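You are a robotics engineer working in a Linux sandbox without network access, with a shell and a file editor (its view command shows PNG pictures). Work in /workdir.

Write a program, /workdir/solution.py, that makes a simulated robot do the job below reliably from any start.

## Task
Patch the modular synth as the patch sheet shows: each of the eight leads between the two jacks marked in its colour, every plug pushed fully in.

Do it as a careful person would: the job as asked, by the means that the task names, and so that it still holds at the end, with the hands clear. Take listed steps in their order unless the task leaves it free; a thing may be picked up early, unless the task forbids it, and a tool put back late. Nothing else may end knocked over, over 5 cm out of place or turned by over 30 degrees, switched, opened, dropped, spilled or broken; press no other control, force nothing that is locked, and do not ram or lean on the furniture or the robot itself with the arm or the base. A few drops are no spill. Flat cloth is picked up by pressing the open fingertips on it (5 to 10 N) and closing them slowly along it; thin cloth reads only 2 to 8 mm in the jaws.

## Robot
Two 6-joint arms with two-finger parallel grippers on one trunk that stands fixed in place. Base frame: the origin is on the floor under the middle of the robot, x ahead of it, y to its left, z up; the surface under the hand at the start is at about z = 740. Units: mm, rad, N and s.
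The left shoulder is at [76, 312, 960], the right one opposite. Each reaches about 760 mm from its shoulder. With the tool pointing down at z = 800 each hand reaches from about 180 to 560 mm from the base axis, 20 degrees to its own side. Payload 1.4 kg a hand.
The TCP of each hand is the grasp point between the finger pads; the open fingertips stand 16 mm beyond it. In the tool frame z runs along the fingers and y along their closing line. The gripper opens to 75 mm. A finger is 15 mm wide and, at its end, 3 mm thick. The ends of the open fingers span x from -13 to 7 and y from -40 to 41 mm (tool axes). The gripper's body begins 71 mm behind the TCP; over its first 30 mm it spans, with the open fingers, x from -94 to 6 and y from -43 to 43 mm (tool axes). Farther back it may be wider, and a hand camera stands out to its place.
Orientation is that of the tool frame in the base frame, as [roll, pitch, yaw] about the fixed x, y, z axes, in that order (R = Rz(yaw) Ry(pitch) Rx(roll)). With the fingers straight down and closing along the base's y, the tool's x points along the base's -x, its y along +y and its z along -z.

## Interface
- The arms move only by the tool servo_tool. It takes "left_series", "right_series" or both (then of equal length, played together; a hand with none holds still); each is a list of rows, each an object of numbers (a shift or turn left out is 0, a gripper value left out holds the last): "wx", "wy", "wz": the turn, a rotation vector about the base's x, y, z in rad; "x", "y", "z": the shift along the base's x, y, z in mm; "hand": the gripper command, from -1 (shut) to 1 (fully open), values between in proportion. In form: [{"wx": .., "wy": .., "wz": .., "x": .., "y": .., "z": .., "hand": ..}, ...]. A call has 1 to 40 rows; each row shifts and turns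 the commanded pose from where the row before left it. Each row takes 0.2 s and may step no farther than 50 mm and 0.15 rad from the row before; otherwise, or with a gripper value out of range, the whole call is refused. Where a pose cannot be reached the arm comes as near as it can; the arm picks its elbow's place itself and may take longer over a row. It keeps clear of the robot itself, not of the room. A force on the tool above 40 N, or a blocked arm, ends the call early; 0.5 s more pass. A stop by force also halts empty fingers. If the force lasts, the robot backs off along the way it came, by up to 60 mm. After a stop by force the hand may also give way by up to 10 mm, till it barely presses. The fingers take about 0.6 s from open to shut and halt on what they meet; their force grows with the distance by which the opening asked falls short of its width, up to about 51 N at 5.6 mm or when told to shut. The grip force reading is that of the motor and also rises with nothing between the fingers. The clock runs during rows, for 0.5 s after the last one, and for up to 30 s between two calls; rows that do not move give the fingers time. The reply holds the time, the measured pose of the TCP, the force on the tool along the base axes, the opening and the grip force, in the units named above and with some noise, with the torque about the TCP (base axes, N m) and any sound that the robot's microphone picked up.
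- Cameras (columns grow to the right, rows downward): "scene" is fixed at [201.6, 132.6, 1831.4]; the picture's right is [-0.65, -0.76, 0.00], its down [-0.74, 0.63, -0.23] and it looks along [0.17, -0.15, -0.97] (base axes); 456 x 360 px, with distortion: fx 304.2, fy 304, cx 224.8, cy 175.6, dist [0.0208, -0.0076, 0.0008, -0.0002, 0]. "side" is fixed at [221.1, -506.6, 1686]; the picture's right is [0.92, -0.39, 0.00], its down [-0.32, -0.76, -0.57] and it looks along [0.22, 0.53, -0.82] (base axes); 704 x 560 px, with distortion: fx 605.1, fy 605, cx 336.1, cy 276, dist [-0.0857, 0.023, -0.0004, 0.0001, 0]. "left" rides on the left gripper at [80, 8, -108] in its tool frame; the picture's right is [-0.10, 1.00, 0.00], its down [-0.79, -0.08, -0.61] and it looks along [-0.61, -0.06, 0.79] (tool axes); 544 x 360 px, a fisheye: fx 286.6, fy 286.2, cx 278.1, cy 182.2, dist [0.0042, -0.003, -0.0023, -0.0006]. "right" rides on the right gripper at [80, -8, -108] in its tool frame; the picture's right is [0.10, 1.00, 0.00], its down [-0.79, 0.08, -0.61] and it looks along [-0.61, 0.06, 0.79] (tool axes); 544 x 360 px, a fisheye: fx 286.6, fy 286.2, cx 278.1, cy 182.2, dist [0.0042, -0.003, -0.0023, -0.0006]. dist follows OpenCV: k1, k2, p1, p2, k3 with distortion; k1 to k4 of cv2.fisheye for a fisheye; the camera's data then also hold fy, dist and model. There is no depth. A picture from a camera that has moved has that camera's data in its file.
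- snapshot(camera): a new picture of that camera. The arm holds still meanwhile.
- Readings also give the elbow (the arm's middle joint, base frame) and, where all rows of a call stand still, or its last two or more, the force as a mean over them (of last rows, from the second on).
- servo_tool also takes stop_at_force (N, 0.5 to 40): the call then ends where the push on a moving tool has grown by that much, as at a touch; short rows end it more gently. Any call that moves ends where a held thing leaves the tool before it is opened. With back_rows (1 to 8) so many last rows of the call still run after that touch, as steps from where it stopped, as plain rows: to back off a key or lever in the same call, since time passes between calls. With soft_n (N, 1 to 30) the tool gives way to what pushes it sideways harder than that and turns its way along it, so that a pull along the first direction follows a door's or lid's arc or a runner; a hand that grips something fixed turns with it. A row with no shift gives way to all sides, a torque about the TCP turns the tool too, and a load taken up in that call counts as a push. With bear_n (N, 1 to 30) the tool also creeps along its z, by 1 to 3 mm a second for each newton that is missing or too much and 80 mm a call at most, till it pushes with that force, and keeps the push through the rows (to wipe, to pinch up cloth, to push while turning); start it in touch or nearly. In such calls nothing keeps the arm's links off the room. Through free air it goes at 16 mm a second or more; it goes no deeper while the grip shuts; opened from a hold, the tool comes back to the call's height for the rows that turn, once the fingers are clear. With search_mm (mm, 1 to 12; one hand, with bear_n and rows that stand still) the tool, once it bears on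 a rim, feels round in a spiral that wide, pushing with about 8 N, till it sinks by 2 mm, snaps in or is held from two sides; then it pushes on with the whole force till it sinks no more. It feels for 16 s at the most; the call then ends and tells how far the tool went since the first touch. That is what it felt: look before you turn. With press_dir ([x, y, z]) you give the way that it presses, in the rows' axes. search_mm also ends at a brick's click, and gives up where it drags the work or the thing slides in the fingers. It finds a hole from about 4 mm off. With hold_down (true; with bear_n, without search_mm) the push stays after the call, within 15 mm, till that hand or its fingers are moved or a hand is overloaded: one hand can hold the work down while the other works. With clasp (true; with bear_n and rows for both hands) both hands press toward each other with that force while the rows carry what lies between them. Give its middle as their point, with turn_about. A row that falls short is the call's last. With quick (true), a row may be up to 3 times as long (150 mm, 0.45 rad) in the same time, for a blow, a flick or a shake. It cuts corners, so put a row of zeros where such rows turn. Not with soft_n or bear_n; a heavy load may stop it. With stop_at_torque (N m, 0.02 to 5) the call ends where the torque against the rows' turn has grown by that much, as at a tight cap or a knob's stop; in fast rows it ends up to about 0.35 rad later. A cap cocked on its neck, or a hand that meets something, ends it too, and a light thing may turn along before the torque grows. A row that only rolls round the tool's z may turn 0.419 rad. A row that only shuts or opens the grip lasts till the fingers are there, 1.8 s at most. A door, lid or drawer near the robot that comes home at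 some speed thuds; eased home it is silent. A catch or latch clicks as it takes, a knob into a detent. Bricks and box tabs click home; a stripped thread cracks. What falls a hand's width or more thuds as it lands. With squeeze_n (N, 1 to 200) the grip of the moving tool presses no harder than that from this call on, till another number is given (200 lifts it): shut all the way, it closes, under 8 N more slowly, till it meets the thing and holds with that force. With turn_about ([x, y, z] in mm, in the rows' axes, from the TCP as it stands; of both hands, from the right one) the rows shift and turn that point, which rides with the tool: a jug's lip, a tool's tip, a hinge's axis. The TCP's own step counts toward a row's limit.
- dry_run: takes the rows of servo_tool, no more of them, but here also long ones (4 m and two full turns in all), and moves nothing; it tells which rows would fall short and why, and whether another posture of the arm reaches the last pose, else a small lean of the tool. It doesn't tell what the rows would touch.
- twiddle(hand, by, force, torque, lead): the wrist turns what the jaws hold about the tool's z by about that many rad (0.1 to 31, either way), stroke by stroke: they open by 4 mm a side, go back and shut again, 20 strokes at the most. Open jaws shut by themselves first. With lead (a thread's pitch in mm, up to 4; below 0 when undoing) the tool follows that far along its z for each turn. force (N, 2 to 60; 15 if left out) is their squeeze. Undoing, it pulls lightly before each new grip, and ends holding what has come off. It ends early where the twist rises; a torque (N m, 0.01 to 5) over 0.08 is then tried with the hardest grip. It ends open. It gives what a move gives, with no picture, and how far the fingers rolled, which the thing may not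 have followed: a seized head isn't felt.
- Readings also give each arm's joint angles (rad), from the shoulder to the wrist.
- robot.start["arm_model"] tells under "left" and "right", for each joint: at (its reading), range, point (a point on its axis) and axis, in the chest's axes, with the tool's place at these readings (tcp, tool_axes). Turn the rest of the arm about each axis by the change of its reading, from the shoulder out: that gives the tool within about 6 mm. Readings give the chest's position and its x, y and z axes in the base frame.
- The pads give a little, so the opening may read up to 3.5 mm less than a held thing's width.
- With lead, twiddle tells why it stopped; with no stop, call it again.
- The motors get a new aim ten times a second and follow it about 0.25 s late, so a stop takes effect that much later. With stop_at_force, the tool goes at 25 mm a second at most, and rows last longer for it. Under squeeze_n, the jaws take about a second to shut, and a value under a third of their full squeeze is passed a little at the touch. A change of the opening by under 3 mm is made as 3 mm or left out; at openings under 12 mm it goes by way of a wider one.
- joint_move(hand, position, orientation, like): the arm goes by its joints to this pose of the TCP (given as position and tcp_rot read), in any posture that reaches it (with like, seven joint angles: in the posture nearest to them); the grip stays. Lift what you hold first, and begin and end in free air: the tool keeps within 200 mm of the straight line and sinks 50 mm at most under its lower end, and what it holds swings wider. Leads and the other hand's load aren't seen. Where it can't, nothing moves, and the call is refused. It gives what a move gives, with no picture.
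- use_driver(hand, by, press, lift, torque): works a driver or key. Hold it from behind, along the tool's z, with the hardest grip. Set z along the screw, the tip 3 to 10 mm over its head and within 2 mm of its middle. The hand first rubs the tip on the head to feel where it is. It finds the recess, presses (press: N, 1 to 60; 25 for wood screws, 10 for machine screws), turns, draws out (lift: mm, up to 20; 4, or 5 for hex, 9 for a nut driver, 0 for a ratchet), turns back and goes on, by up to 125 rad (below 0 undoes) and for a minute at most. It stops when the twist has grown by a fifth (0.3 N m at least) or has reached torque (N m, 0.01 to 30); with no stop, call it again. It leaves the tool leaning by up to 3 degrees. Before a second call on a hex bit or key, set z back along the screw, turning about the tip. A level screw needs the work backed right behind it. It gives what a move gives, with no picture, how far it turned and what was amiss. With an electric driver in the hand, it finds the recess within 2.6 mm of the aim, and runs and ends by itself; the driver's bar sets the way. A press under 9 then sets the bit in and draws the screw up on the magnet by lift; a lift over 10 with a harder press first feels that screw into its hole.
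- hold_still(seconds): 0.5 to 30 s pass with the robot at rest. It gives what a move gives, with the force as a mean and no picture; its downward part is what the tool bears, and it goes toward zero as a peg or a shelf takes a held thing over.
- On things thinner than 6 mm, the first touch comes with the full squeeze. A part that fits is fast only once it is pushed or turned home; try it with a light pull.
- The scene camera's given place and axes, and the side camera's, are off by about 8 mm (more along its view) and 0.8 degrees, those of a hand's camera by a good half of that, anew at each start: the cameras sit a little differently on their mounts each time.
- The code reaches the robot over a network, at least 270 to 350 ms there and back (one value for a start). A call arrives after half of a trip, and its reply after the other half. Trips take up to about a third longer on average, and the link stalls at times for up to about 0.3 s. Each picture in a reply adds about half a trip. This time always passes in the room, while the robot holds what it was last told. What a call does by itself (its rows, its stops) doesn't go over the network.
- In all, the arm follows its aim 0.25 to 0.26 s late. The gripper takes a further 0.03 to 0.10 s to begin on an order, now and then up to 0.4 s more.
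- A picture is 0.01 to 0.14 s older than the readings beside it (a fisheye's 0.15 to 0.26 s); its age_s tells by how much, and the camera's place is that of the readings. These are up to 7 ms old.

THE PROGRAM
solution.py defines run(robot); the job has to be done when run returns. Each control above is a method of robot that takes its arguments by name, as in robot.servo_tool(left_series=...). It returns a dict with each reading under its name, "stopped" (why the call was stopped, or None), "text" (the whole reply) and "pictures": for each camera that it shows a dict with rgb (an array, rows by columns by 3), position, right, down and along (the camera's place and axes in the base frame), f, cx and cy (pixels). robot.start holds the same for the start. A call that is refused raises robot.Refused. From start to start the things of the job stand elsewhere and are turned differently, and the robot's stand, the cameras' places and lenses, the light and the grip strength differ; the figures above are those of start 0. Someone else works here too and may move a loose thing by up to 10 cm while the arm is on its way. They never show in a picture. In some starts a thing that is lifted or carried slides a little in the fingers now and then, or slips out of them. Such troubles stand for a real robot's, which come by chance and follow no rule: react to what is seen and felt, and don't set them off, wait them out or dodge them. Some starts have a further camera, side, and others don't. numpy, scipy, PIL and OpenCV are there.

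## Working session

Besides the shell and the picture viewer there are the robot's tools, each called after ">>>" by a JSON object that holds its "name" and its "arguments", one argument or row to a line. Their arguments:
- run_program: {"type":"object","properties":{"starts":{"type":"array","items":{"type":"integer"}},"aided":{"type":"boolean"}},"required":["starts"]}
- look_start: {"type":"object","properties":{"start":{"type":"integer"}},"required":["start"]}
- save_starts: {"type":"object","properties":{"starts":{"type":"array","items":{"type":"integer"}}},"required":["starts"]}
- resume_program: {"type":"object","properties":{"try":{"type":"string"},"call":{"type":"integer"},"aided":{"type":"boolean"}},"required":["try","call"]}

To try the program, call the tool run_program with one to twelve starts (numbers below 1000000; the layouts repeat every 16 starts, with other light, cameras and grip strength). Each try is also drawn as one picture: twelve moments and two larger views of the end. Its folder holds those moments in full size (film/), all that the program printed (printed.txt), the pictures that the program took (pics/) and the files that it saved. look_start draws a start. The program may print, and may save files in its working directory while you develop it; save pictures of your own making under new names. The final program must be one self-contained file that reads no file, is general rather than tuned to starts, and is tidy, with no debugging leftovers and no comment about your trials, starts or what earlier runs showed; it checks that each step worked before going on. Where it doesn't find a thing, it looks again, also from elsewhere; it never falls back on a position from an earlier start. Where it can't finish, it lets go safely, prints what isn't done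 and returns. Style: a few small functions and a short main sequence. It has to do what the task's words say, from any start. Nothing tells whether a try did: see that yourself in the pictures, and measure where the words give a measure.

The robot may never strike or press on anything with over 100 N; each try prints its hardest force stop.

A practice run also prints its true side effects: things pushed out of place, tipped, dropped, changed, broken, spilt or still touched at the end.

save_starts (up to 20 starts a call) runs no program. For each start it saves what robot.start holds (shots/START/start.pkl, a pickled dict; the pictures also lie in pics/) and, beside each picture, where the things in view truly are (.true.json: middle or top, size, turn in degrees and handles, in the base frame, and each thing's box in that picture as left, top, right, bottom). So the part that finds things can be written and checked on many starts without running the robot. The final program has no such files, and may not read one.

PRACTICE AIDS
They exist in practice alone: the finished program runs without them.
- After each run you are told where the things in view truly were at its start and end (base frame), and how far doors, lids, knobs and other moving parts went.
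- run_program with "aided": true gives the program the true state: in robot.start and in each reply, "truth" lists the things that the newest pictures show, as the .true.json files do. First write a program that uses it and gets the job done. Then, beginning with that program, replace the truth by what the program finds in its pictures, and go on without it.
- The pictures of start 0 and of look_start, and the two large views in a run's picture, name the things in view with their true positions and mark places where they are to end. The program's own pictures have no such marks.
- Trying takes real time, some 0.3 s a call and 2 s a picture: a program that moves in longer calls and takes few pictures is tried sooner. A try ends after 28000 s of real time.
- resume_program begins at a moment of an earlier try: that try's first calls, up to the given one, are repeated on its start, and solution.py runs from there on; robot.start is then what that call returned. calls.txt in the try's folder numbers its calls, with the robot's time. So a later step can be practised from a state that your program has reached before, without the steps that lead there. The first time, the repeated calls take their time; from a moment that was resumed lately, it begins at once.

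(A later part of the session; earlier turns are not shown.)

```bash
cd /workdir; cat src/y_main.py; cat src/g_take.py
```

```text
# ---------------------------------------------------------------- the job

STEPS, ROUNDS = 9, 3


def best_grasp(bench, plugs, arms, plan):
    """The best choice of arm and plug, given a cost for each arm; None if there is none."""
    choices = [(grasp.cost + cost - 8 * plug.score + RNG.random(), arm, plug) for arm, cost in arms.items()
               for plug in plugs for grasp in [plan(bench, arm, plug)] if grasp]
    return min(choices, key=lambda choice: choice[0])[1:] if choices else None


def move_lead(bench, colour, plugs, setbacks):
    """Lays a plug that no arm can take for plugging where one can."""
    choice = best_grasp(bench, plugs, dict.fromkeys(bench.arms.values(), 0), loose_grasp)
    if len(bench.open_jacks(colour)) == 2 and (not choice or setbacks % 3 == 2):
        return fetch_by_cord(bench, colour, plugs[0])
    at_wall = 0 < norm(bench.off_wall(plugs[0].middle)) < 18 and plugs[0].middle[2] < TABLE + 25
    if at_wall and (not choice or setbacks % 2 == 0):
        return pull_from_wall(bench, colour, plugs[0])
    if not choice:
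        raise Setback('no plug can be reached')
    say('relocate', colour, choice[0].hand)
    take(bench, choice[0], colour, choice[1], loose_grasp)
    lay_down(bench, choice[0], colour)


def plug_one_end(bench, colour, setbacks):
    plugs = find_lead(bench, colour, setbacks % 2 == 0)
    jacks = reachable_jacks(bench, colour)
    choice = best_grasp(bench, plugs, {arm: min(costs.values()) for arm, costs in jacks.items()}, plugging_grasp)
    if not choice:
        return move_lead(bench, colour, plugs, setbacks)
    arm, plug = choice
    arm.colour = colour  # DEV
    jack = min(jacks[arm], key=jacks[arm].get)
    say('take', colour, arm.hand, jack, (bench.local(plug.middle) - jack_place((bench.filled_jacks(colour) or [jack])[0]) * [0, 1, 0] + [65, 0, 0])[:2].round())
    take(bench, arm, colour, plug, plugging_grasp)
    if len(bench.open_jacks(colour)) == 2:
        swing_over(bench, arm, colour, bench.before_synth(jack_place(jack)[1], 75))
    depth = set_in_jack(bench, arm, jack)
    bench.plugged.add(jack)
    seat(bench, arm, jack, depth)
    say('DONE', colour, jack, arm.snapped)


def put_away(bench, arm, colour):
    """Lays down a held plug; whatever else may hang in the fingers is brought low over the table."""
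    if arm.holds_plug():
        arm.shift(30 * UP, step=6)
    if not (arm.holds_plug() and tried(lay_down, bench, arm, colour)) and arm.pose()[0][2] > 840:
        spot = bench.before_synth(np.clip(bench.local(arm.pose()[0])[1], -170, 170), 85)
        arm.follow([raised(arm, arm.joints(), 880), hanging_over(arm, spot, 900), hanging_over(arm, spot, 800)])


def free_hand(bench, arm, colour):
    """Empties a hand after a setback, and draws it back."""
    at_jack = any(norm(arm.pose()[0] - bench.jack(jack)) < 50 for jack in bench.plugged - bench.seated)
    if arm.width is not None and not at_jack:
        tried(put_away, bench, arm, colour)
    if arm.width is not None or arm.pose()[0][2] < 850:
        tried(let_go, arm)


def next_step(bench, colour, setbacks):
    calibrate_arms(bench)
    for jack in bench.patch[colour]:
        if jack in bench.plugged - bench.seated:
            return seat(bench, return_to(bench, jack), jack, 7)
    plug_one_end(bench, colour, setbacks)


def patch_lead(bench, colour):
    setbacks = 0
    for _ in range(STEPS):
        if colour not in unpatched(bench):
            return
        if not tried(next_step, bench, colour, setbacks):
            setbacks += 1
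            for arm in bench.arms.values():
                free_hand(bench, arm, colour)
            if setbacks % 2 == 0:
                tried(check_synth, bench)


def check_plugs(bench):
    """Looks at the panel from four places, and notes the plugs that no longer sit on their nuts."""
    views = [look_at(bench, bench.place([-25, y, 0]), 50, np.array([-120, aside, 125]))
             for y, aside in ((90, 70), (70, -50), (-70, 50), (-90, -70))]
    bench.seated = {jack for jack in bench.seated if any(foot_shown(bench, view, jack, 2) > 0.3 for view in views)}
    for arm in bench.arms.values():
        arm.popped = False


def unpatched(bench):
    return [colour for colour in COLOURS if not bench.seated.issuperset(bench.patch.get(colour, [None]))]


def patch_all(bench):
    """Works from left to right, so that no lead has to pass under another."""
    for _ in range(ROUNDS):
        for colour in sorted(COLOURS, key=lambda colour: bench.patch[colour][1][1]):
            patch_lead(bench, colour)
        if any(arm.popped for arm in bench.arms.values()):
            tried(check_plugs, bench)


def run(robot):
    bench = Bench(robot)
    if all(any(tried(step, bench) for _ in range(2)) for step in (find_synth, read_patch, survey_leads)):
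        patch_all(bench)
    for arm in bench.arms.values():
        tried(park, arm)
    print('Not patched: ' + ', '.join(unpatched(bench)) if unpatched(bench) else 'All leads are patched.')


# ---------------------------------------------------------------- taking a plug

GRIP_POINT = np.array([-2, 0, 11.7])
TIP_REACH = 26.5
NARROW, WIDE = 16.0, 44.0
Grasp = namedtuple('Grasp', 'cost p R way opening')


def tilted(plug, slope):
    """The plug with its rear end lifted or lowered to a slope."""
    ahead = unit(plug.axis * [1, 1, 0])
    axis = np.cos(slope) * ahead - np.sin(slope) * UP
    return Plug(plug.middle + 19 * (plug.axis - axis), axis, plug.score)


def best_hold(bench, arm, plug, holds, most_slant=180):
    """The best pose for the fingers around a plug, or None.

    Each hold has its own cost, the slant of the fingers to the plug, their twist, distance from the tip and opening."""
    index, roll = grid(np.arange(len(holds)), np.radians(np.arange(-180, 180, 5)))
    cost, slant, twist, reach, opening = np.array(holds, float)[index].T
    slant, axis = np.radians(slant)[:, None], about(2, np.radians(twist)) @ plug.axis
    level = unit(np.cross(axis, UP) + [1e-6, 0, 0])
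    way = np.cos(roll)[:, None] * np.cross(axis, level) + np.sin(roll)[:, None] * level
    x, z = np.sin(slant) * axis - np.cos(slant) * way, np.cos(slant) * axis + np.sin(slant) * way
    R, way = np.stack([x, np.cross(z, x), z], -1), np.sign(slant) * way
    sunk = max(0, TABLE + 4.5 - plug.middle[2])
    corner = np.clip((slant % np.pi - 1.5) / 0.7, 0, 1) * [6, 0, 0.8]
    p = plug.middle + sunk * UP + (MIDDLE - reach)[:, None] * axis - (R @ (GRIP_POINT + corner)[..., None])[..., 0]
    before = p - 40 * way + 10 * UP
    margin = np.minimum(inverse(arm.hand, p, R)[1], inverse(arm.hand, before, R)[1])
    margin[np.arctan2(x @ plug.axis, z @ plug.axis) > np.radians(most_slant)] = 0
    gap, dig = np.full(len(p), -np.inf), np.zeros(len(p))
    for width in np.unique(opening):
        i = np.flatnonzero((opening == width) & (margin > 0.05) & (way[:, 2] < 0.2))
        dig[i] = TABLE - carried(p[i], R[i], finger_points(width))[..., 2].min(1)
        i = i[dig[i] < 3]
        gap[i] = np.minimum(bench.clearance(arm, p[i], R[i], width, 5)[2],
                            bench.clearance(arm, before[i], R[i], WIDE)[2])
    cost += np.maximum(dig, 0) + np.maximum(14 - gap, 0) / 4 + 4 * np.maximum(0.25 - margin, 0) + 0.7 * (1 + way[:, 2])
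    i = np.argmin(cost + 1e3 * (gap < 4))
    return Grasp(cost[i], p[i] - sunk * UP, R[i], way[i], opening[i]) if gap[i] >= 4 else None


def loose_grasp(bench, arm, plug):
    """The best way to take a plug just for moving it, or None."""
    return best_hold(bench, arm, plug, [
        (abs(slant - 85) / 30 + flip / 90 + abs(twist) / 8 + (MIDDLE - reach) / 3,
         slant - flip, twist, reach, 22 + twist ** 2 / 130)
        for slant in (58, 72, 90, 108, 122, 133) for flip in (0, 180)
        for twist in (0, -22, 22, -40, 40, -54, 54, -66, 66) for reach in (MIDDLE, 20)])


def plugging_grasp(bench, arm, plug, twists=(0, -20, 20, -36, 36)):
    """The best way to take a plug so that it can be plugged in, or None.

    A plug that its cord lifts only a little is pressed flat by the hand's heel, so it is taken as a lying one."""
    rise, grasp = -plug.axis[2], None
    if rise < 0.45:
        grasp = best_hold(bench, arm, tilted(plug, 0), [
            (abs(slant - 52) / 5 + abs(twist) / 9, slant, twist,
             TIP_REACH - np.clip(30 * rise + abs(twist) / 12, 0, 3.5), NARROW + abs(twist) / 2)
            for slant in (46, 49, 52, 55, 57.5, 60) for twist in twists], 61)
    if rise > 0.25 and not grasp:
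        grasp = best_hold(bench, arm, plug, [
            (abs(slant - 45) / 7 + (TIP_REACH - reach) / 3 + abs(twist) / 9 + (opening == NARROW),
             slant, twist, reach, opening + abs(twist) / 4)
            for slant in (41, 45, 49, 53, 56.5) for reach in (TIP_REACH, 23.5)
            for twist in twists for opening in (28, NARROW)[:1 if twist else 2]], 57)
    return grasp


def look_closer(bench, arm, colour, plug, shift):
    view = bench.look(arm, 0)
    found = refine_plug([(view, colour_map(bench, view, colour))], plug.middle, plug.axis, shift, 0.03 * shift)
    say('closer', found.middle - plug.middle, np.degrees(np.arccos(min(1, found.axis @ plug.axis))), found.score)
    if found.score < 0.32:
        raise Setback('the plug is no longer there')
    return laid_flat(found, view)._replace(middle=found.middle) if plug.axis[2] == 0 else found


def descend(arm, goal, R, way, beyond):
    """Goes along the way in short steps, to so far beyond the goal or until the hand is held up."""
    most, stalls = min(11 - arm.read('force') @ way, 15), 0
    for _ in range(10):
        left = (goal - arm.pose()[0]) @ way
        arm.move(goal + (3.5 - left) * way, R)
        now = (goal - arm.pose()[0]) @ way
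        stalls = stalls + 1 if left - now < 1.5 else 0
        say('down', now, (arm.pose()[0] - goal) @ R[:, 1], arm.read('force'), arm.read('moment') @ R[:, 1])
        if now < 1.5 - beyond or stalls > np.clip(now // 2.5, 0, 2) or -arm.read('force') @ way > most:
            return


def approach(bench, arm, colour, plug, plan):
    """Brings the open fingers close to a plug; gives the plug as last seen and the grasp for it."""
    grasp = plan(bench, arm, plug)
    travel(bench, arm, arm.solve(grasp.p - 55 * grasp.way + 10 * UP, grasp.R), opening=SLIT, still=1)
    bench.look(arm)
    arm.move(grasp.p - 38 * grasp.way + 5 * UP, grasp.R, opening=max(WIDE, grasp.opening), step=10, still=2)
    near = look_closer(bench, arm, colour, plug, 5.0)
    again = plan(bench, arm, near)
    if again and norm(rotvec(again.R @ grasp.R.T)) < 0.5:
        plug, grasp = near, again
    elif near.axis @ plug.axis < 0.98:
        raise Setback('the plug lies otherwise than it seemed')
    arm.move(grasp.p + near.middle - plug.middle - 18 * grasp.way, grasp.R,
             step=10, opening=max(32, grasp.opening), still=1)
    near = look_closer(bench, arm, colour, near, 1.5)
    return near, grasp._replace(p=grasp.p + near.middle - plug.middle)


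def take(bench, arm, colour, plug, plan):
    """Grips a plug and notes how it sits in the fingers."""
    plug, grasp = approach(bench, arm, colour, plug, plan)
    lying = carried(grasp.p, grasp.R, finger_points(0))[:, 2].min() < TABLE + 5
    arm.move(grasp.p - (9 if lying else 6) * grasp.way, grasp.R, opening=grasp.opening, step=5, still=1)
    descend(arm, grasp.p, grasp.R, grasp.way, 12 if lying else 3.5)
    if lying and arm.read('moment') @ grasp.R[:, 1] < -0.7:
        steeper = grasp.R @ about(1, -0.08)
        say('steeper')
        descend(arm, grasp.p + (grasp.R - steeper) @ GRIP_POINT, steeper, grasp.way, 12)
    p, R = arm.pose()
    short = (grasp.p - p) @ grasp.way
    arm.doubt = 0.07 + abs(plug.axis[2]) / 2 if lying else 0.11
    plug = tilted(plug, 0) if lying else plug
    arm.axis = about(1, 0 if lying else 0.07) @ unit((plug.axis @ R) * [1, 0, 1])
    arm.tip = ((plug.middle - lying * (short - 3) * grasp.way - p) @ R) * [1, 0, 1] + MIDDLE * arm.axis
    arm.grip(0)
    say('opening', arm.read('opening'), 'tip', arm.tip, 'slant', np.degrees(arm.slant()), 'cost', grasp.cost, 'way', grasp.way, 'short', short, grasp.opening, 'twist', np.degrees(np.arcsin(plug.axis @ R[:, 1])))
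    if not arm.holds_plug():
        raise Setback('the plug was missed')
    arm.shift(25 * UP - 15 * grasp.way, step=12)
    if short > 4.5 and not lying and plan is plugging_grasp:
        raise Setback('the grip is too shallow')


def let_go(arm):
    arm.grip(30)
    arm.shift(-30 * arm.pose()[1][:, 2], step=12)
    arm.follow([raised(arm, arm.joints(), 860)], step=20)


def pull_from_wall(bench, colour, plug):
    """Slides a finger down between the synth's wall and a plug that lies against it, and draws the plug out."""
    step = bench.off_wall(plug.middle)
    out, wall = unit(step), np.r_[(plug.middle - step)[:2], TABLE + 4.5]
    holds = [(0, slant, 0, MIDDLE, 13) for slant in (90, -90)]
    choices = [(grasp.cost + RNG.random(), arm, grasp) for arm in bench.arms.values()
               for grasp in [best_hold(bench, arm, Plug(wall + 16 * out, np.cross(out, UP), 1), holds)] if grasp]
    if not choices:
        raise Setback('the plug at the wall cannot be reached')
    _, arm, grasp = min(choices, key=lambda choice: choice[0])
    gap = ((carried(grasp.p, grasp.R, finger_points(13)[:20]) - wall) @ out).min()
    goal = grasp.p - min(gap + 1, 16 - norm(step)) * out
    say('wall', norm(step), arm.hand, grasp.cost, grasp.R[:, 2], gap, (goal - grasp.p) @ out)
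    travel(bench, arm, arm.solve(goal + 25 * out + 50 * UP, grasp.R), opening=13, still=1)
    for aside, height in ((7, 25), (1, 14), (0, 11)):
        bench.look(arm)
        say('wall at', (arm.pose()[0] - goal) @ out, (arm.pose()[0] - goal)[2], arm.read('force'))
        arm.move(goal + aside * out + height * UP, grasp.R, step=5, still=1)
    descend(arm, goal, grasp.R, -UP, 12)
    arm.grip(0)
    arm.shift(50 * out + 4 * UP, step=6)
    say('wall opening', arm.width, arm.read('opening'))
    bench.seen[colour] = wall + 50 * out
    let_go(arm)


# ---------------------------------------------------------------- carrying a lead

HANGING = 1130.0


def carry(arm, goals, step=25.0):
    arm.follow(goals, step=step)
    if arm.read('opening') < arm.width - 1.5:
        raise Setback('the lead did not stay in the fingers')


def hanging_over(arm, point, height):
    """Joint angles from which the loose end of a held lead hangs above a point, or as near as can be."""
    lean, back = grid(np.radians([45, 35, 25, 55, 15]), np.arange(0, 200, 10))
    azimuth = arm.radial(point)
    p = np.r_[point[:2], height] - np.outer(np.sign(arm.axis[0]) * 50 + back, heading(azimuth))
    q, margin = inverse(arm.hand, p, leaning(azimuth, lean))
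    return q[np.argmin(back + 30 * np.abs(lean - lean[0]) + 1e4 * (margin < 0.05))]


def swing_over(bench, arm, colour, landing):
    """Lifts a whole lead clear of the others, and lowers its free end onto a point."""
    start = bench.seen[colour]
    corner = np.array([landing[0], start[1], TABLE])
    carry(arm, [raised(arm, arm.joints(), 900), hanging_over(arm, start, HANGING)])
    bench.seen[colour] = landing
    carry(arm, [hanging_over(arm, *stop) for stop in ((corner, HANGING), (landing, HANGING), (landing, 900))])


def open_spots(bench, colour, taker):
    """Places and headings for a plug of a loose lead, with room for the cord behind it, each with its cost."""
    others = [place for other, place in bench.seen.items() if other != colour and not bench.filled_jacks(other)]
    for inset, y, side in zip(*grid([65, 100, 135], np.arange(*bench.span, 45), [1, -1])):
        point = np.array([np.interp(y, *bench.edge) + inset, y, TABLE])
        azimuth = side * np.pi / 2 + np.clip(taker.radial(point), -0.35, 0.35)
        lead = point - np.outer([0, 70, 140, 200], heading(azimuth))
        spare = min(bench.inset(lead).min() - 60, bench.room(lead).min() - 30,
                    lead[-1, 1] + 90 - bench.span[0], bench.span[1] + 90 - lead[-1, 1])
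        if spare > 0:
            yield max(40 - spare, 0) / 20 + sum(2 for place in others if norm(place - lead).min() < 70), point, azimuth


def tethered_spots(bench, colour):
    """Places and headings for a plug whose lead is in a jack: along the synth's front, each with its cost."""
    jack = bench.filled_jacks(colour)[0]
    for aside, distance, swing in zip(*grid([-130, -100, -65, 65, 100, 130], [55, 75, 95], [1.3, 1.6, 1.9])):
        point = bench.before_synth(jack_place(jack)[1] + aside, distance)
        if bench.inset(point) > 30:
            cost = norm(point - bench.seen[colour]) / 50 + abs(abs(aside) - 115) / 20 + 3 * abs(swing - 1.45)
            taut = max(norm((point - bench.jack(jack))[:2]) - 160, 0) / 6
            yield cost + taut, point, rotvec(bench.synth[1])[2] + swing * np.sign(aside)


def handy_places(bench, colour):
    """Ways for a lead's loose plug to lie so that an arm can take it and plug it in, each with its cost."""
    for taker, costs in reachable_jacks(bench, colour).items():
        spots = tethered_spots(bench, colour) if bench.filled_jacks(colour) else open_spots(bench, colour, taker)
        for cost, point, azimuth in spots:
            plugs = [Plug(point + 4.5 * UP, heading(azimuth + error), 1) for error in (0, -0.3, 0.3)]
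            grasps = [plugging_grasp(bench, taker, plug, [0]) for plug in plugs]
            if any(grasps):
                yield cost + sum(grasp.cost if grasp else 8 for grasp in grasps) / 2 + min(costs.values()), plugs[0]


def lay_down(bench, arm, colour):
    """Sets the held plug on the table where it is easy to take."""
    hold = [(0, np.degrees(arm.slant()), 0, (arm.tip - GRIP_POINT) @ arm.axis, 30)]
    choices = [(cost + 0.4 * grasp.cost + 4 * slope + RNG.random(), plug, grasp)
               for cost, plug in handy_places(bench, colour) for slope in (0, 0.2, 0.45)
               for grasp in [best_hold(bench, arm, tilted(plug, slope), hold)] if grasp]
    if not choices:
        raise Setback('there is no place to lay the plug')
    _, plug, grasp = min(choices, key=lambda choice: choice[0])
    say('lay', plug.middle, np.degrees(np.arctan2(plug.axis[1], plug.axis[0])), np.degrees(np.arcsin(-(grasp.R @ arm.axis)[2])), _)
    if not bench.filled_jacks(colour):
        swing_over(bench, arm, colour, plug.middle - 190 * plug.axis)
    bench.seen[colour] = plug.middle
    set_down(arm, grasp, 8)


def set_down(arm, grasp, beyond):
    above = arm.solve(grasp.p - 40 * grasp.way + 10 * UP, grasp.R)
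    carry(arm, [raised(arm, arm.joints(), 865), raised(arm, above, 860), above], 20)
    arm.move(grasp.p + 14 * UP, grasp.R, step=8, still=1)
    descend(arm, grasp.p, grasp.R, -UP, beyond)
    let_go(arm)


def cord_parts(bench, colour, plug):
    """Short straight parts of a loose lead's cord, away from its plugs; each is given like a plug."""
    view = look_at(bench, plug.middle - 130 * plug.axis, 70, np.array([-110, 0, 260]))
    X = view.at_height(np.argwhere(colour_map(bench, view, colour) > 0.15)[:, ::-1], TABLE + 2)
    X = X[free_space(bench, colour)(X) & (np.abs(norm(X - plug.middle) - 150) < 60)]
    for point in RNG.permutation(X)[:120]:
        near = X[norm(X - point) < 10]
        spread, axes = np.linalg.svd(near - near.mean(0), full_matrices=False)[1:]
        if len(near) > 15 and spread[0] > 2.5 * spread[1]:
            yield Plug(near.mean(0) + 2.5 * UP, axes[0], 1)


def take_cord(bench, colour, plug):
    """Grips a loose lead near the middle of its cord; gives the arm."""
    holds = [(abs(slant - 108) / 30 + abs(twist) / 10, slant - flip, twist, MIDDLE, 28)
             for slant in (90, 108, 122, 133) for flip in (0, 180) for twist in (0, -20, 20)]
    arm = bench.arms['left' if plug.middle[1] - 150 * plug.axis[1] > 0 else 'right']
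    choices = [(grasp.cost - norm(part.middle - plug.middle) / 25, grasp)
               for part in cord_parts(bench, colour, plug) for grasp in [best_hold(bench, arm, part, holds)] if grasp]
    if not choices:
        raise Setback('no part of the lead can be reached')
    grasp = min(choices, key=lambda choice: choice[0])[1]
    say('cord', len(choices), grasp.cost, grasp.p, grasp.R[:, 2], grasp.R[:, 1])
    travel(bench, arm, arm.solve(grasp.p + 45 * UP, grasp.R), opening=grasp.opening, still=1)
    bench.look(arm)
    arm.move(grasp.p + 9 * UP, grasp.R, step=10, still=1)
    descend(arm, grasp.p, grasp.R, -UP, 12)
    arm.grip(0)
    arm.follow([raised(arm, arm.joints(), TABLE + 80)], step=15, still=1)
    view, arm.axis = bench.look(arm, 0), UP
    beside = carried(*arm.pose(), np.stack(grid([0], np.arange(-12, 12), np.arange(5, 30)), 1))
    say('cord opening', arm.read('opening'), (sample(colour_map(bench, view, colour), view.project(beside)) > 0.05).sum())
    if sample(colour_map(bench, view, colour), view.project(beside)).max() < 0.05:
        raise Setback('the cord was missed')
    return arm


def fetch_by_cord(bench, colour, plug):
    """Lifts a lead whose plugs are out of reach by its cord, and lays it down where they are easy to take."""
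    arm = take_cord(bench, colour, plug)
    holds = [(0, slant, 0, MIDDLE, 30) for slant in (108, -72)]
    choices = [(cost + 0.4 * grasp.cost + RNG.random(), plug, grasp) for cost, plug in handy_places(bench, colour)
               for bend in [Plug(plug.middle - 170 * plug.axis, np.cross(plug.axis, UP), 1)]
               for grasp in [best_hold(bench, arm, bend, holds)] if grasp]
    if not choices:
        raise Setback('there is no place to lay the lead')
    _, plug, grasp = min(choices, key=lambda choice: choice[0])
    say('lay', plug.middle, np.degrees(np.arctan2(plug.axis[1], plug.axis[0])), _)
    swing_over(bench, arm, colour, plug.middle)
    set_down(arm, grasp, 0)
```

```bash
cd /workdir; cat src/h_plug_in.py; cat src/f_survey.py
```

```text
# ---------------------------------------------------------------- plugging in

LEAN = np.radians(54)
FLEX = 2.4  # what the wrist gives under one more nudge, unknown to the readings
PECKS = (((0.5, 0), (2, 0), (-1, 0)), ((0.5, 0), (0.5, 1.2), (0.5, -1.2), (2.2, 0), (-1.2, 0)))


def plan_insertion(bench, arm, jack, tip, slant):
    """The cost and the tool axes of the best way to hold a plug over a jack, or None."""
    hole = bench.jack(jack)
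    square = np.arctan2(bench.synth[1][1, 0], bench.synth[1][0, 0])
    azimuth, tilt = grid(square + np.radians(np.arange(-65, 66, 5)), np.radians(np.arange(-4, 11, 2)))
    R = leaning(azimuth, slant - tilt)
    _, margin, gap = bench.clearance(arm, hole - 11 * UP - R @ tip, R, 9)
    margin = np.minimum(margin, inverse(arm.hand, hole + 30 * UP - R @ tip, R)[1])
    outward = np.abs(jack_place(jack)[1] + 100 * np.sin(azimuth - square))
    cost = (np.abs(azimuth - square) + 1.5 * np.abs(azimuth - arm.radial(hole)) + 130 * tilt ** 2
            + 18 * np.maximum(slant - tilt - LEAN, 0) + np.maximum(2.5 - gap, 0) / 2
            + 6 * np.maximum(0.25 - margin, 0) + np.maximum(outward - 125, 0) / 20)
    cost[(margin < 0.04) | (gap < -4) | (outward > 190) | (slant - tilt > LEAN + 0.08)] = np.inf
    return (cost.min(), R[cost.argmin()]) if np.isfinite(cost.min()) else None


def tip_at(slant, reach):
    return GRIP_POINT + reach * np.array([np.sin(slant), 0, np.cos(slant)])


def reachable_jacks(bench, colour):
    """For each arm that reaches an open jack of a lead, the cost of each such jack; the back row comes first."""
    reachable = {}
    for arm in bench.arms.values():
        for jack in bench.open_jacks(colour):
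            plan = plan_insertion(bench, arm, jack, tip_at(0.92, TIP_REACH), 0.92)
            if plan:
                reachable.setdefault(arm, {})[jack] = plan[0] - 2 * (jack[0] == (colour != 'black'))
    return reachable


def holding_axes(bench, arm, jack, most_slant=np.pi):
    plan = plan_insertion(bench, arm, jack, arm.tip, min(arm.slant(), most_slant))
    if not plan:
        raise Setback('the plug cannot be brought to the jack as it is held')
    R = plan[1]
    say('plan', jack, arm.hand, 'az', np.degrees(np.arctan2(R[1, 2], R[0, 2])), 'lean', np.degrees(np.arccos(-R[2, 2])), 'cost', plan[0])
    return R


def watch_lowering(bench, arm, hole, R, swing, rise):
    """Lowers the held plug toward a jack; gives the views of its own camera and those from the side."""
    other = bench.arms[OTHER[arm.hand]]
    way = [arm.solve(hole + height * UP + aside * R[:, 1] - R @ arm.tip, R)
           for height, aside in ((42, 6), (29, -6), (16, 0))]
    balls, radii = arm.outline(np.array([arm.joints(), way[0], way[-1]]))
    offset = 220 * (np.sin(rise) * UP - np.cos(rise) * heading(np.arctan2(R[1, 2], R[0, 2]) + swing * SIDE[arm.hand]))
    beside = balls.reshape(-1, 3), np.tile(radii, 3)
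    goal = viewpoint(bench, other, around(hole + 26 * UP, 12, 12, 20), offset, beside)
    other.follow([raised(other, other.joints(), 900), raised(other, goal, 900), goal], opening=SLIT, still=2)
    own, side = [], [bench.look(other)]
    for goal in way:
        carry(arm, [goal] * 2, 15)
        own.append(bench.look(arm))
        side.append(bench.look(other, 3 if side[-1].met else 7))
    park(other)
    return own, side


def measure_grip(bench, arm, jack, R, round_):
    """Finds with both cameras how the plug sits in the fingers; tells whether they showed it clearly."""
    hole = bench.jack(jack)
    carry(arm, [arm.solve(hole + 52 * UP - 45 * unit(R[:, 2] * [1, 1, 0]) - R @ arm.tip, R)], 20)
    own, side = watch_lowering(bench, arm, hole, R, *((1.3, 0.42), (1.05, 0.6), (1.5, 0.65))[round_])
    say('held', [v.met for v in own], [v.met for v in side], norm(side[-1].t - hole))
    rec('grip', tip0=arm.tip, axis0=arm.axis, hole=hole, colour=arm.colour, hand=arm.hand)
    if not own[-1].met or not side[-1].met:
        return False
    poses = [arm.tool_of(view) for view in own]
    fits = [(contrast, *held_plug(side, poses, tip, arm.axis, unit(tip - arm.mount[0]), arm.doubt))
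            for tip, contrast in held_tips(own, arm.mount, arm.tip, arm.axis)]
    contrast, tip, axis, clarity = max(fits, key=lambda fit: fit[0] + fit[3], default=(0, None, None, 0))
    if clarity: say('side', (tip - arm.tip) @ arm.axis, contrast, len(fits), (tip - arm.tip) @ np.cross(arm.axis, [0, 1, 0]), np.degrees(np.arctan2(axis[0], axis[2]) - arm.slant()), clarity, truth(arm.colour))  # DEV
    if clarity < (0.25, 0.2, 0.12)[round_]:
        return False
    arm.tip, arm.axis = tip, axis
    return True


def hover(bench, arm, aim, R):
    """Brings the held tip to just above a point."""
    for height in (5, 2.5, 2, 2):
        arm.move(aim + height * UP - R @ arm.tip, R, step=6, still=1)
        if not bench.look(arm, 4).met and not bench.look(arm).met:
            raise Setback('the panel is not to be seen')
        miss = arm.tip_place() - aim
        say('hover', miss)
        if height < 5 and norm(miss[:2]) < 0.9 and 0.5 < miss[2] < 3.5:
            return


def press(bench, arm, hole, most, deepest):
    """Pushes the held plug down, harder each time, till it snaps in or that force or depth is reached.

    A snap can come just short of home, so one more push follows it. Gives the tip's depth, and how far it has sunk
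    since the first push."""
    most = min(most, 4300 / abs(jacobian(arm.hand, arm.joints(), hole)[2, 3]))
    depth, first, sunk, flex, felt, spin = hole[2] - arm.tip_place()[2], None, 0, 0, np.zeros(3), 0.08
    while not arm.snapped and depth < deepest and max(felt[2], -0.65 * arm.force[2]) < (most if depth > 2.6 else 9):
        spin = -spin
        if not tried(arm.nudge, -sunk * UP, 0.3 * felt * [1, 1, 0] - 4.5 * UP, spin * (depth > 2.6)) or arm.snapped:
            break
        flex = 0 if bench.look(arm, 4).met else flex + FLEX
        sunk = hole[2] - arm.tip_place()[2] - flex - depth
        depth, sunk = depth + sunk, max(sunk, 0) * (flex == 0)
        first, felt = first or depth, arm.read('force') * (1 if depth > 2.6 else UP)
        say('push', flex == 0, arm.tip_place() - hole + flex * UP, 'cmd', arm.force, 'felt', arm.read('force'), [t for t in truth(arm.colour) if norm(t[0] - hole) < 30])
    if arm.snapped and arm.command is not None:
        tried(arm.nudge, -UP, -5 * UP, -spin)
        say('after', arm.tip_place() - hole, arm.read('force'))
    tried(arm.relax)
    return depth, depth - (first or depth)


def find_hole(bench, arm, hole, R, pecks):
    """Sets the tip on the jack and pushes; where it doesn't sink in, tries a little to one side. Gives the depth."""
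    for ahead, aside in pecks:
        aim = hole + ahead * unit(R[:, 2] * [1, 1, 0]) + aside * R[:, 1]
        hover(bench, arm, aim, R)
        arm.nudge((aim - arm.tip_place()) * [0.7, 0.7, 1])
        depth, sunk = press(bench, arm, hole, 14, 6.5)
        if (depth > 3.1 and sunk > 1) or arm.snapped:
            return depth
        arm.shift((depth + 5) * UP, step=4)
        if depth > 3.1:
            break
    return 0


def set_in_jack(bench, arm, jack):
    """Puts the pin of the held plug so far into a jack that the plug stands there by itself; gives the depth."""
    arm.snapped, pecks = False, list(PECKS)
    carry(arm, [raised(arm, arm.joints(), 850)], 20)
    for round_ in range(3):
        if pecks and measure_grip(bench, arm, jack, holding_axes(bench, arm, jack, LEAN + 0.14), round_):
            depth = find_hole(bench, arm, bench.jack(jack), holding_axes(bench, arm, jack), pecks.pop(0))
            if depth or arm.snapped:
                return depth
        arm.shift(25 * UP, step=10)
    raise Setback('the hole was not found')


def upright_hold(bench, arm, jack):
    """The most upright hold on a plug in a jack, where the wrist is strongest: cost, tool axes and slant."""
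    for slant in np.radians([20, 26, 32, 38, 44, 50]):
        plan = plan_insertion(bench, arm, jack, tip_at(slant, TIP_REACH + 1.5) + [3, 0, -2], slant)
        if plan:
            return plan[0] + 10 * slant, plan[1], slant
    return np.inf, None, None


def regrip(bench, arm, goal, R):
    p, now = arm.pose()
    way = turn(np.outer([0.25, 0.5, 0.75, 1], rotvec(R @ now.T))) @ now
    arm.follow([arm.solve(*pose) for pose in zip(np.linspace(p, goal + 3 * UP, 5)[1:], way)], step=8, still=1)
    for _ in range(4):
        bench.look(arm)
        say('regrip', arm.pose()[0] - goal)
        if norm(arm.pose()[0] - goal) < 2:
            break
        arm.move(goal, R, step=4, still=1)
    arm.grip(0)


def foot_shown(bench, view, jack, height):
    """How plainly a view shows the body of a jack's plug at that height over the nut, from 0 to 1."""
    colour = next(colour for colour, pair in bench.patch.items() if jack in pair)
    foot = bench.jack(jack) + height * UP + 4.5 * unit((view.t - bench.jack(jack)) * [1, 1, 0])
    say('foot', jack, view.met, sample(colour_strength(view, colour), view.project(foot)))
    return sample(colour_strength(view, colour), view.project(foot)) if view.met else 0


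def comes_out(bench, arm):
    """Lifts the held plug a little, and tells whether it followed."""
    height = arm.tip_place()[2]
    arm.shift(20 * UP, step=4)
    return bench.look(arm).met and arm.tip_place()[2] > height + 12


def sits_home(bench, arm, jack):
    return foot_shown(bench, bench.look(arm), jack, 1.2) > 0.5


def press_home(bench, arm, jack, depth):
    """With the open fingers beside a plug that is partly in: takes it anew and presses till it is home.

    That is when it sits on the nut and has snapped or, as a snap may go unheard, sinks no more. A plug that has
    snapped but isn't seen on the nut is pressed once more."""
    hole = bench.jack(jack)
    _, R, slant = upright_hold(bench, arm, jack)
    if R is None:
        raise Setback('the plug cannot be pressed from here')
    say('upright', np.degrees(slant))
    arm.axis, arm.tip = about(1, slant) @ UP, tip_at(slant, TIP_REACH + 1.5) + [3, 0, -2]
    for most in (26, 30, 32):
        snapped_before, arm.snapped = arm.snapped, False
        arm.grip(20)
        regrip(bench, arm, hole - min(depth, 9) * UP - R @ arm.tip, R)
        if arm.read('opening') < 6.5:
            if snapped_before:
                return
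            bench.plugged.discard(jack)
            raise Setback('the plug does not stand in its jack')
        depth, sunk = press(bench, arm, hole, most, 18)
        if snapped_before or ((arm.snapped or (most > 26 and sunk < 0.7)) and sits_home(bench, arm, jack)):
            return
    if not arm.snapped:
        if comes_out(bench, arm):
            bench.plugged.discard(jack)
        raise Setback('the plug did not snap in')


def seat(bench, arm, jack, depth):
    """Presses a plug home that stands in its jack, and draws the hand back."""
    if not (arm.snapped and sits_home(bench, arm, jack)):
        arm.grip(20)
        press_home(bench, arm, jack, depth)
    bench.seated.add(jack)
    arm.grip(NARROW)
    arm.shift(-45 * arm.pose()[1][:, 2], step=12)


def return_to(bench, jack):
    """Brings open fingers back to a plug that stands in its jack; gives the arm."""
    arm = min(bench.arms.values(), key=lambda arm: upright_hold(bench, arm, jack)[0])
    _, R, slant = upright_hold(bench, arm, jack)
    if R is None:
        raise Setback('the jack is out of reach')
    arm.snapped, goal = False, bench.jack(jack) - R @ tip_at(slant, TIP_REACH)
    travel(bench, arm, arm.solve(goal - 60 * R[:, 2], R), opening=20, still=1)
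    bench.look(arm)
    arm.move(goal - 25 * R[:, 2], R, step=8, still=1)
    bench.look(arm)
    return arm

# ---------------------------------------------------------------- getting to know the bench

def calibrate_camera(bench, arm):
    """Fits the camera's mount from pictures of the open fingers over the table."""
    pictures = [arm.robot.start['pictures'][arm.hand]]
    for y in (330, 250, 170):
        travel(bench, arm, arm.solve(np.array([380, SIDE[arm.hand] * y, 930]), leaning(0, 0.14)), opening=75)
        pictures.append(arm.robot.snapshot(camera=arm.hand)['pictures'][arm.hand])
        mount = fit_mount(arm.hand, pictures)
        if mount:
            arm.mount = mount
            return


def sight_synth(bench, arm):
    """A view with the whole panel in it, and the panel's frame as that view has it."""
    s = SIDE[arm.hand]
    for x, y, lean in ((470, 100, 0.38), (450, 0, 0.45), (450, 200, 0.38), (420, 100, 0.2)):
        travel(bench, arm, arm.solve(np.array([x, s * y, 930]), leaning(-0.35 * s, lean)), opening=SLIT)
        view = arm.picture()
        frame = locate_panel(view, np.arange(410, 700, 7.0), PANEL)
        if frame and view.met > 170:
            return view, frame
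    raise Setback('the synth was not found')


def panel_white(view, frame):
    X, tone = panel_regions()
    uv = view.project(frame[0] + X[(tone > 0) & (np.abs(X[:, 1] + MODULE / 2) > MODULE / 2)] @ frame[1].T)
    return np.median(chroma(sample(view.rgb, uv[sample(view.clear, uv) > 0.99])), 0)


def levelled(frame):
    return np.r_[frame[0][:2], PANEL], about(2, rotvec(frame[1])[2])


def calibrate_arms(bench):
    """Corrects the synth's place and the joints' readings, so that they agree best with all views of the panel."""
    def misses(x):
        D, parts = about(2, x[2]), [x[3:] / 0.035]
        for arm, offset in zip(bench.arms.values(), x[3:].reshape(2, 6)):
            q, seen_p, seen_R = map(np.array, zip(*arm.sights))
            p, R, _ = forward(arm.hand, q + offset)
            parts += [(seen_p @ D.T + [*x[:2], 0] - p) / 1.5, rotvec(D @ seen_R @ R.transpose(0, 2, 1)) / 0.008]
        return np.concatenate(parts, axis=None)

    x = least_squares(misses, np.zeros(15), loss='soft_l1', x_scale='jac').x
    D, shift = about(2, x[2]), np.r_[x[:2], 0]
    say('calibrate', D @ bench.synth[0] + shift - bench.synth[0], np.degrees(x[2]), np.degrees(x[3:]).round(1), [len(a.sights) for a in bench.arms.values()])
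    bench.synth = D @ bench.synth[0] + shift, D @ bench.synth[1]
    for arm, offset in zip(bench.arms.values(), x[3:].reshape(2, 6)):
        arm.sights = [(q, D @ p + shift, D @ R) for q, p, R in arm.sights]
        arm.offset = arm.usual_offset = offset


def find_synth(bench):
    for arm in bench.arms.values():
        calibrate_camera(bench, arm)
        outer = arm.picture()
        inner, frame = sight_synth(bench, arm)
        arm.white, bench.synth = panel_white(inner, frame), bench.synth or levelled(frame)
        for view in (outer, inner):
            if register(view, frame, 8, 0.02):
                view.t, view.R = bench.place((view.t - frame[0]) @ frame[1]), bench.synth[1] @ frame[1].T @ view.R
                arm.trust(view)
        if not arm.sights:
            raise Setback('the synth was not seen clearly')
    calibrate_arms(bench)


def check_synth(bench):
    """Notices if the synth has been moved."""
    arm = bench.arms['left' if bench.synth[0][1] > 0 else 'right']
    travel(bench, arm, viewpoint(bench, arm, around(bench.synth[0], 60, 160), np.array([-170, 0, 200])), opening=SLIT)
    view = arm.picture()
    frame = locate_panel(view, np.arange(410, 700, 7.0), PANEL)
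    say('check synth', view.met, frame and frame[0] - bench.synth[0])
    if frame and (norm(frame[0] - bench.synth[0]) > 9 or norm(rotvec(frame[1] @ bench.synth[1].T)) > 0.04):
        bench.synth = levelled(frame)


def read_patch(bench):
    """Reads the sheet from one place after another until two readings agree."""
    readings = []
    for aside, distance in ((60, 300), (0, 270), (120, 330), (-40, 300), (60, 380), (150, 270)) * 2:
        for arm in list(bench.arms.values())[::-1 if bench.synth[0][1] < 0 else 1]:
            middle = bench.sheet[0] if bench.sheet else bench.synth[0] + [250, 0, 115]
            offset = np.array([-distance, aside * SIDE[arm.hand], 85])
            travel(bench, arm, viewpoint(bench, arm, around(middle - 15 * UP, 0, 190, 45), offset), opening=SLIT)
            view = arm.picture()
            frame = locate_panel(view, np.arange(660, 960, 10.0), 907, SHEET_SLOPE, SHEET_SCALE)
            patch = frame and read_sheet(view, frame)
            say('sheet', view.met, bool(patch))
            if patch:
                bench.sheet = frame
                if patch in readings:
                    bench.patch = patch
                    return
                readings.append(patch)
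                break
    raise Setback('the patch sheet could not be read')


# ---------------------------------------------------------------- finding a lead

def free_space(bench, colour):
    """A test for the places where a loose part of that lead can be."""
    def allowed(X):
        tied = [norm(X - bench.jack(jack)) < 270 for jack in bench.filled_jacks(colour)]
        return np.all([X[:, 0] > 270, X[:, 0] < 800, np.abs(X[:, 1]) < 650, bench.room(X) > 0, *tied], axis=0)
    return allowed


def look_at(bench, point, span, offset):
    arm = bench.arms['left' if point[1] + offset[1] > 0 else 'right']
    travel(bench, arm, viewpoint(bench, arm, around(point, span, span), offset), opening=SLIT, still=1)
    return bench.look(arm)


def front_edge(bench, view, y):
    """The x of the table's front edge near this y: where its colour ends, or else the view of it."""
    xs = np.arange(430, 220, -5.0)
    X = np.stack(grid(xs, y + np.arange(-90, 91, 10), [TABLE]), 1).reshape(len(xs), -1, 3)
    uv = view.project(X)
    seen = (sample(view.clear, uv) > 0.99) & (bench.room(X) > 15)
    tones = np.log(sample(view.rgb, uv) + 20)
    rows = np.flatnonzero(seen.sum(1) > 4)
    tones = median_filter(np.reshape([np.median(tones[row, seen[row]], 0) for row in rows], (-1, 3)), (7, 1))
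    ends = rows[:-2][norm(tones[2:] - tones[:-2]) > 0.25]
    return xs[np.r_[ends, rows[-1:], 0][0]] - 5


def survey_leads(bench):
    """Notes roughly where each loose lead lies, and how far the table reaches."""
    best, edge = {}, []
    for s in (1, -1):
        for x, aside in ((400, 110), (400, 300), (540, 290), (660, 290)):
            y = bench.synth[0][1] + s * aside
            view = look_at(bench, np.array([x, y, TABLE]), 100, np.array([-130, 0, 290]))
            if x == 400:
                edge.append((y, front_edge(bench, view, y)))
            for colour in [colour for colour in COLOURS if not bench.filled_jacks(colour)]:
                plugs = find_plugs([(view, colour_map(bench, view, colour))], free_space(bench, colour))
                if sum(plug.score - 0.45 for plug in plugs) > best.get(colour, 0):
                    best[colour] = sum(plug.score - 0.45 for plug in plugs)
                    bench.seen[colour] = np.mean([plug.middle for plug in plugs], axis=0)
    if bench.edge is None:
        ys = [place[1] for place in (*bench.seen.values(), bench.place([0, 170, 0]), bench.place([0, -170, 0]))]
        bench.span, bench.edge = (min(ys), max(ys)), np.array(sorted(edge)).T
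    say('survey', {c: (bench.seen[c][:2].round().tolist(), round(float(v), 2)) for c, v in best.items()}, bench.edge[1])


def lying_plugs(bench, colour, place):
    view = look_at(bench, place, 70, np.array([-90, 0, 245]))
    return find_plugs([(view, colour_map(bench, view, colour))], free_space(bench, colour))


def measured_plugs(bench, colour, place):
    """The plugs near a place, however they are tilted, from the best pair of views that both show the panel."""
    sights, found = [], []
    for offset in ((-120, 110, 190), (-120, -110, 190), (-10, 140, 200), (-10, -140, 200)):
        view = look_at(bench, place + 15 * UP, 60, np.array(offset) + RNG.normal(0, 12, 3))
        if view.met:
            sight = view, colour_map(bench, view, colour)
            found += [find_plugs([sight, other], free_space(bench, colour))
                      for other in sights if norm(other[0].t - view.t) > 90]
            sights.append(sight)
        found = sorted(filter(None, found), key=lambda plugs: -plugs[0].score)
        say('met', view.met, [round(float(plugs[0].score), 2) for plugs in found])
        if found and found[0][0].score > 0.68:
            break
    return found[0] if found else []


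def searches(bench, colour, flat):
    """The ways and places in which to look for a lead's loose plugs, one after the other."""
    if bench.filled_jacks(colour):
        yield measured_plugs, bench.seen[colour]
        for aside, distance in ((0, 10), (110, 40), (-110, 40), (0, -75), (0, -170)):
            yield measured_plugs, bench.before_synth(jack_place(bench.filled_jacks(colour)[0])[1] + aside, distance)
        return
    if colour in bench.seen:
        for method in (lying_plugs, measured_plugs)[::1 if flat else -1]:
            yield method, bench.seen[colour]
    survey_leads(bench)
    if colour in bench.seen:
        yield lying_plugs, bench.seen[colour]


def find_lead(bench, colour, flat):
    """The loose plugs of a lead: the first that are seen clearly, or else the likeliest."""
    best = []
    for method, place in searches(bench, colour, flat):
        plugs = method(bench, colour, place)[:len(bench.open_jacks(colour))]
        say('found', colour, [(q.middle.round(), round(np.degrees(np.arctan2(q.axis[1], q.axis[0]))), round(np.degrees(np.arcsin(-q.axis[2]))), round(q.score, 2).item()) for q in plugs], truth(colour))
        if plugs and (not best or plugs[0].score > best[0].score):
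            best = plugs
        if best and best[0].score > 0.58:
            break
    if not best:
        raise Setback('the lead was not found')
    bench.seen[colour] = best[0].middle
    return [plug for plug in best if plug.score > best[0].score - 0.2]
```

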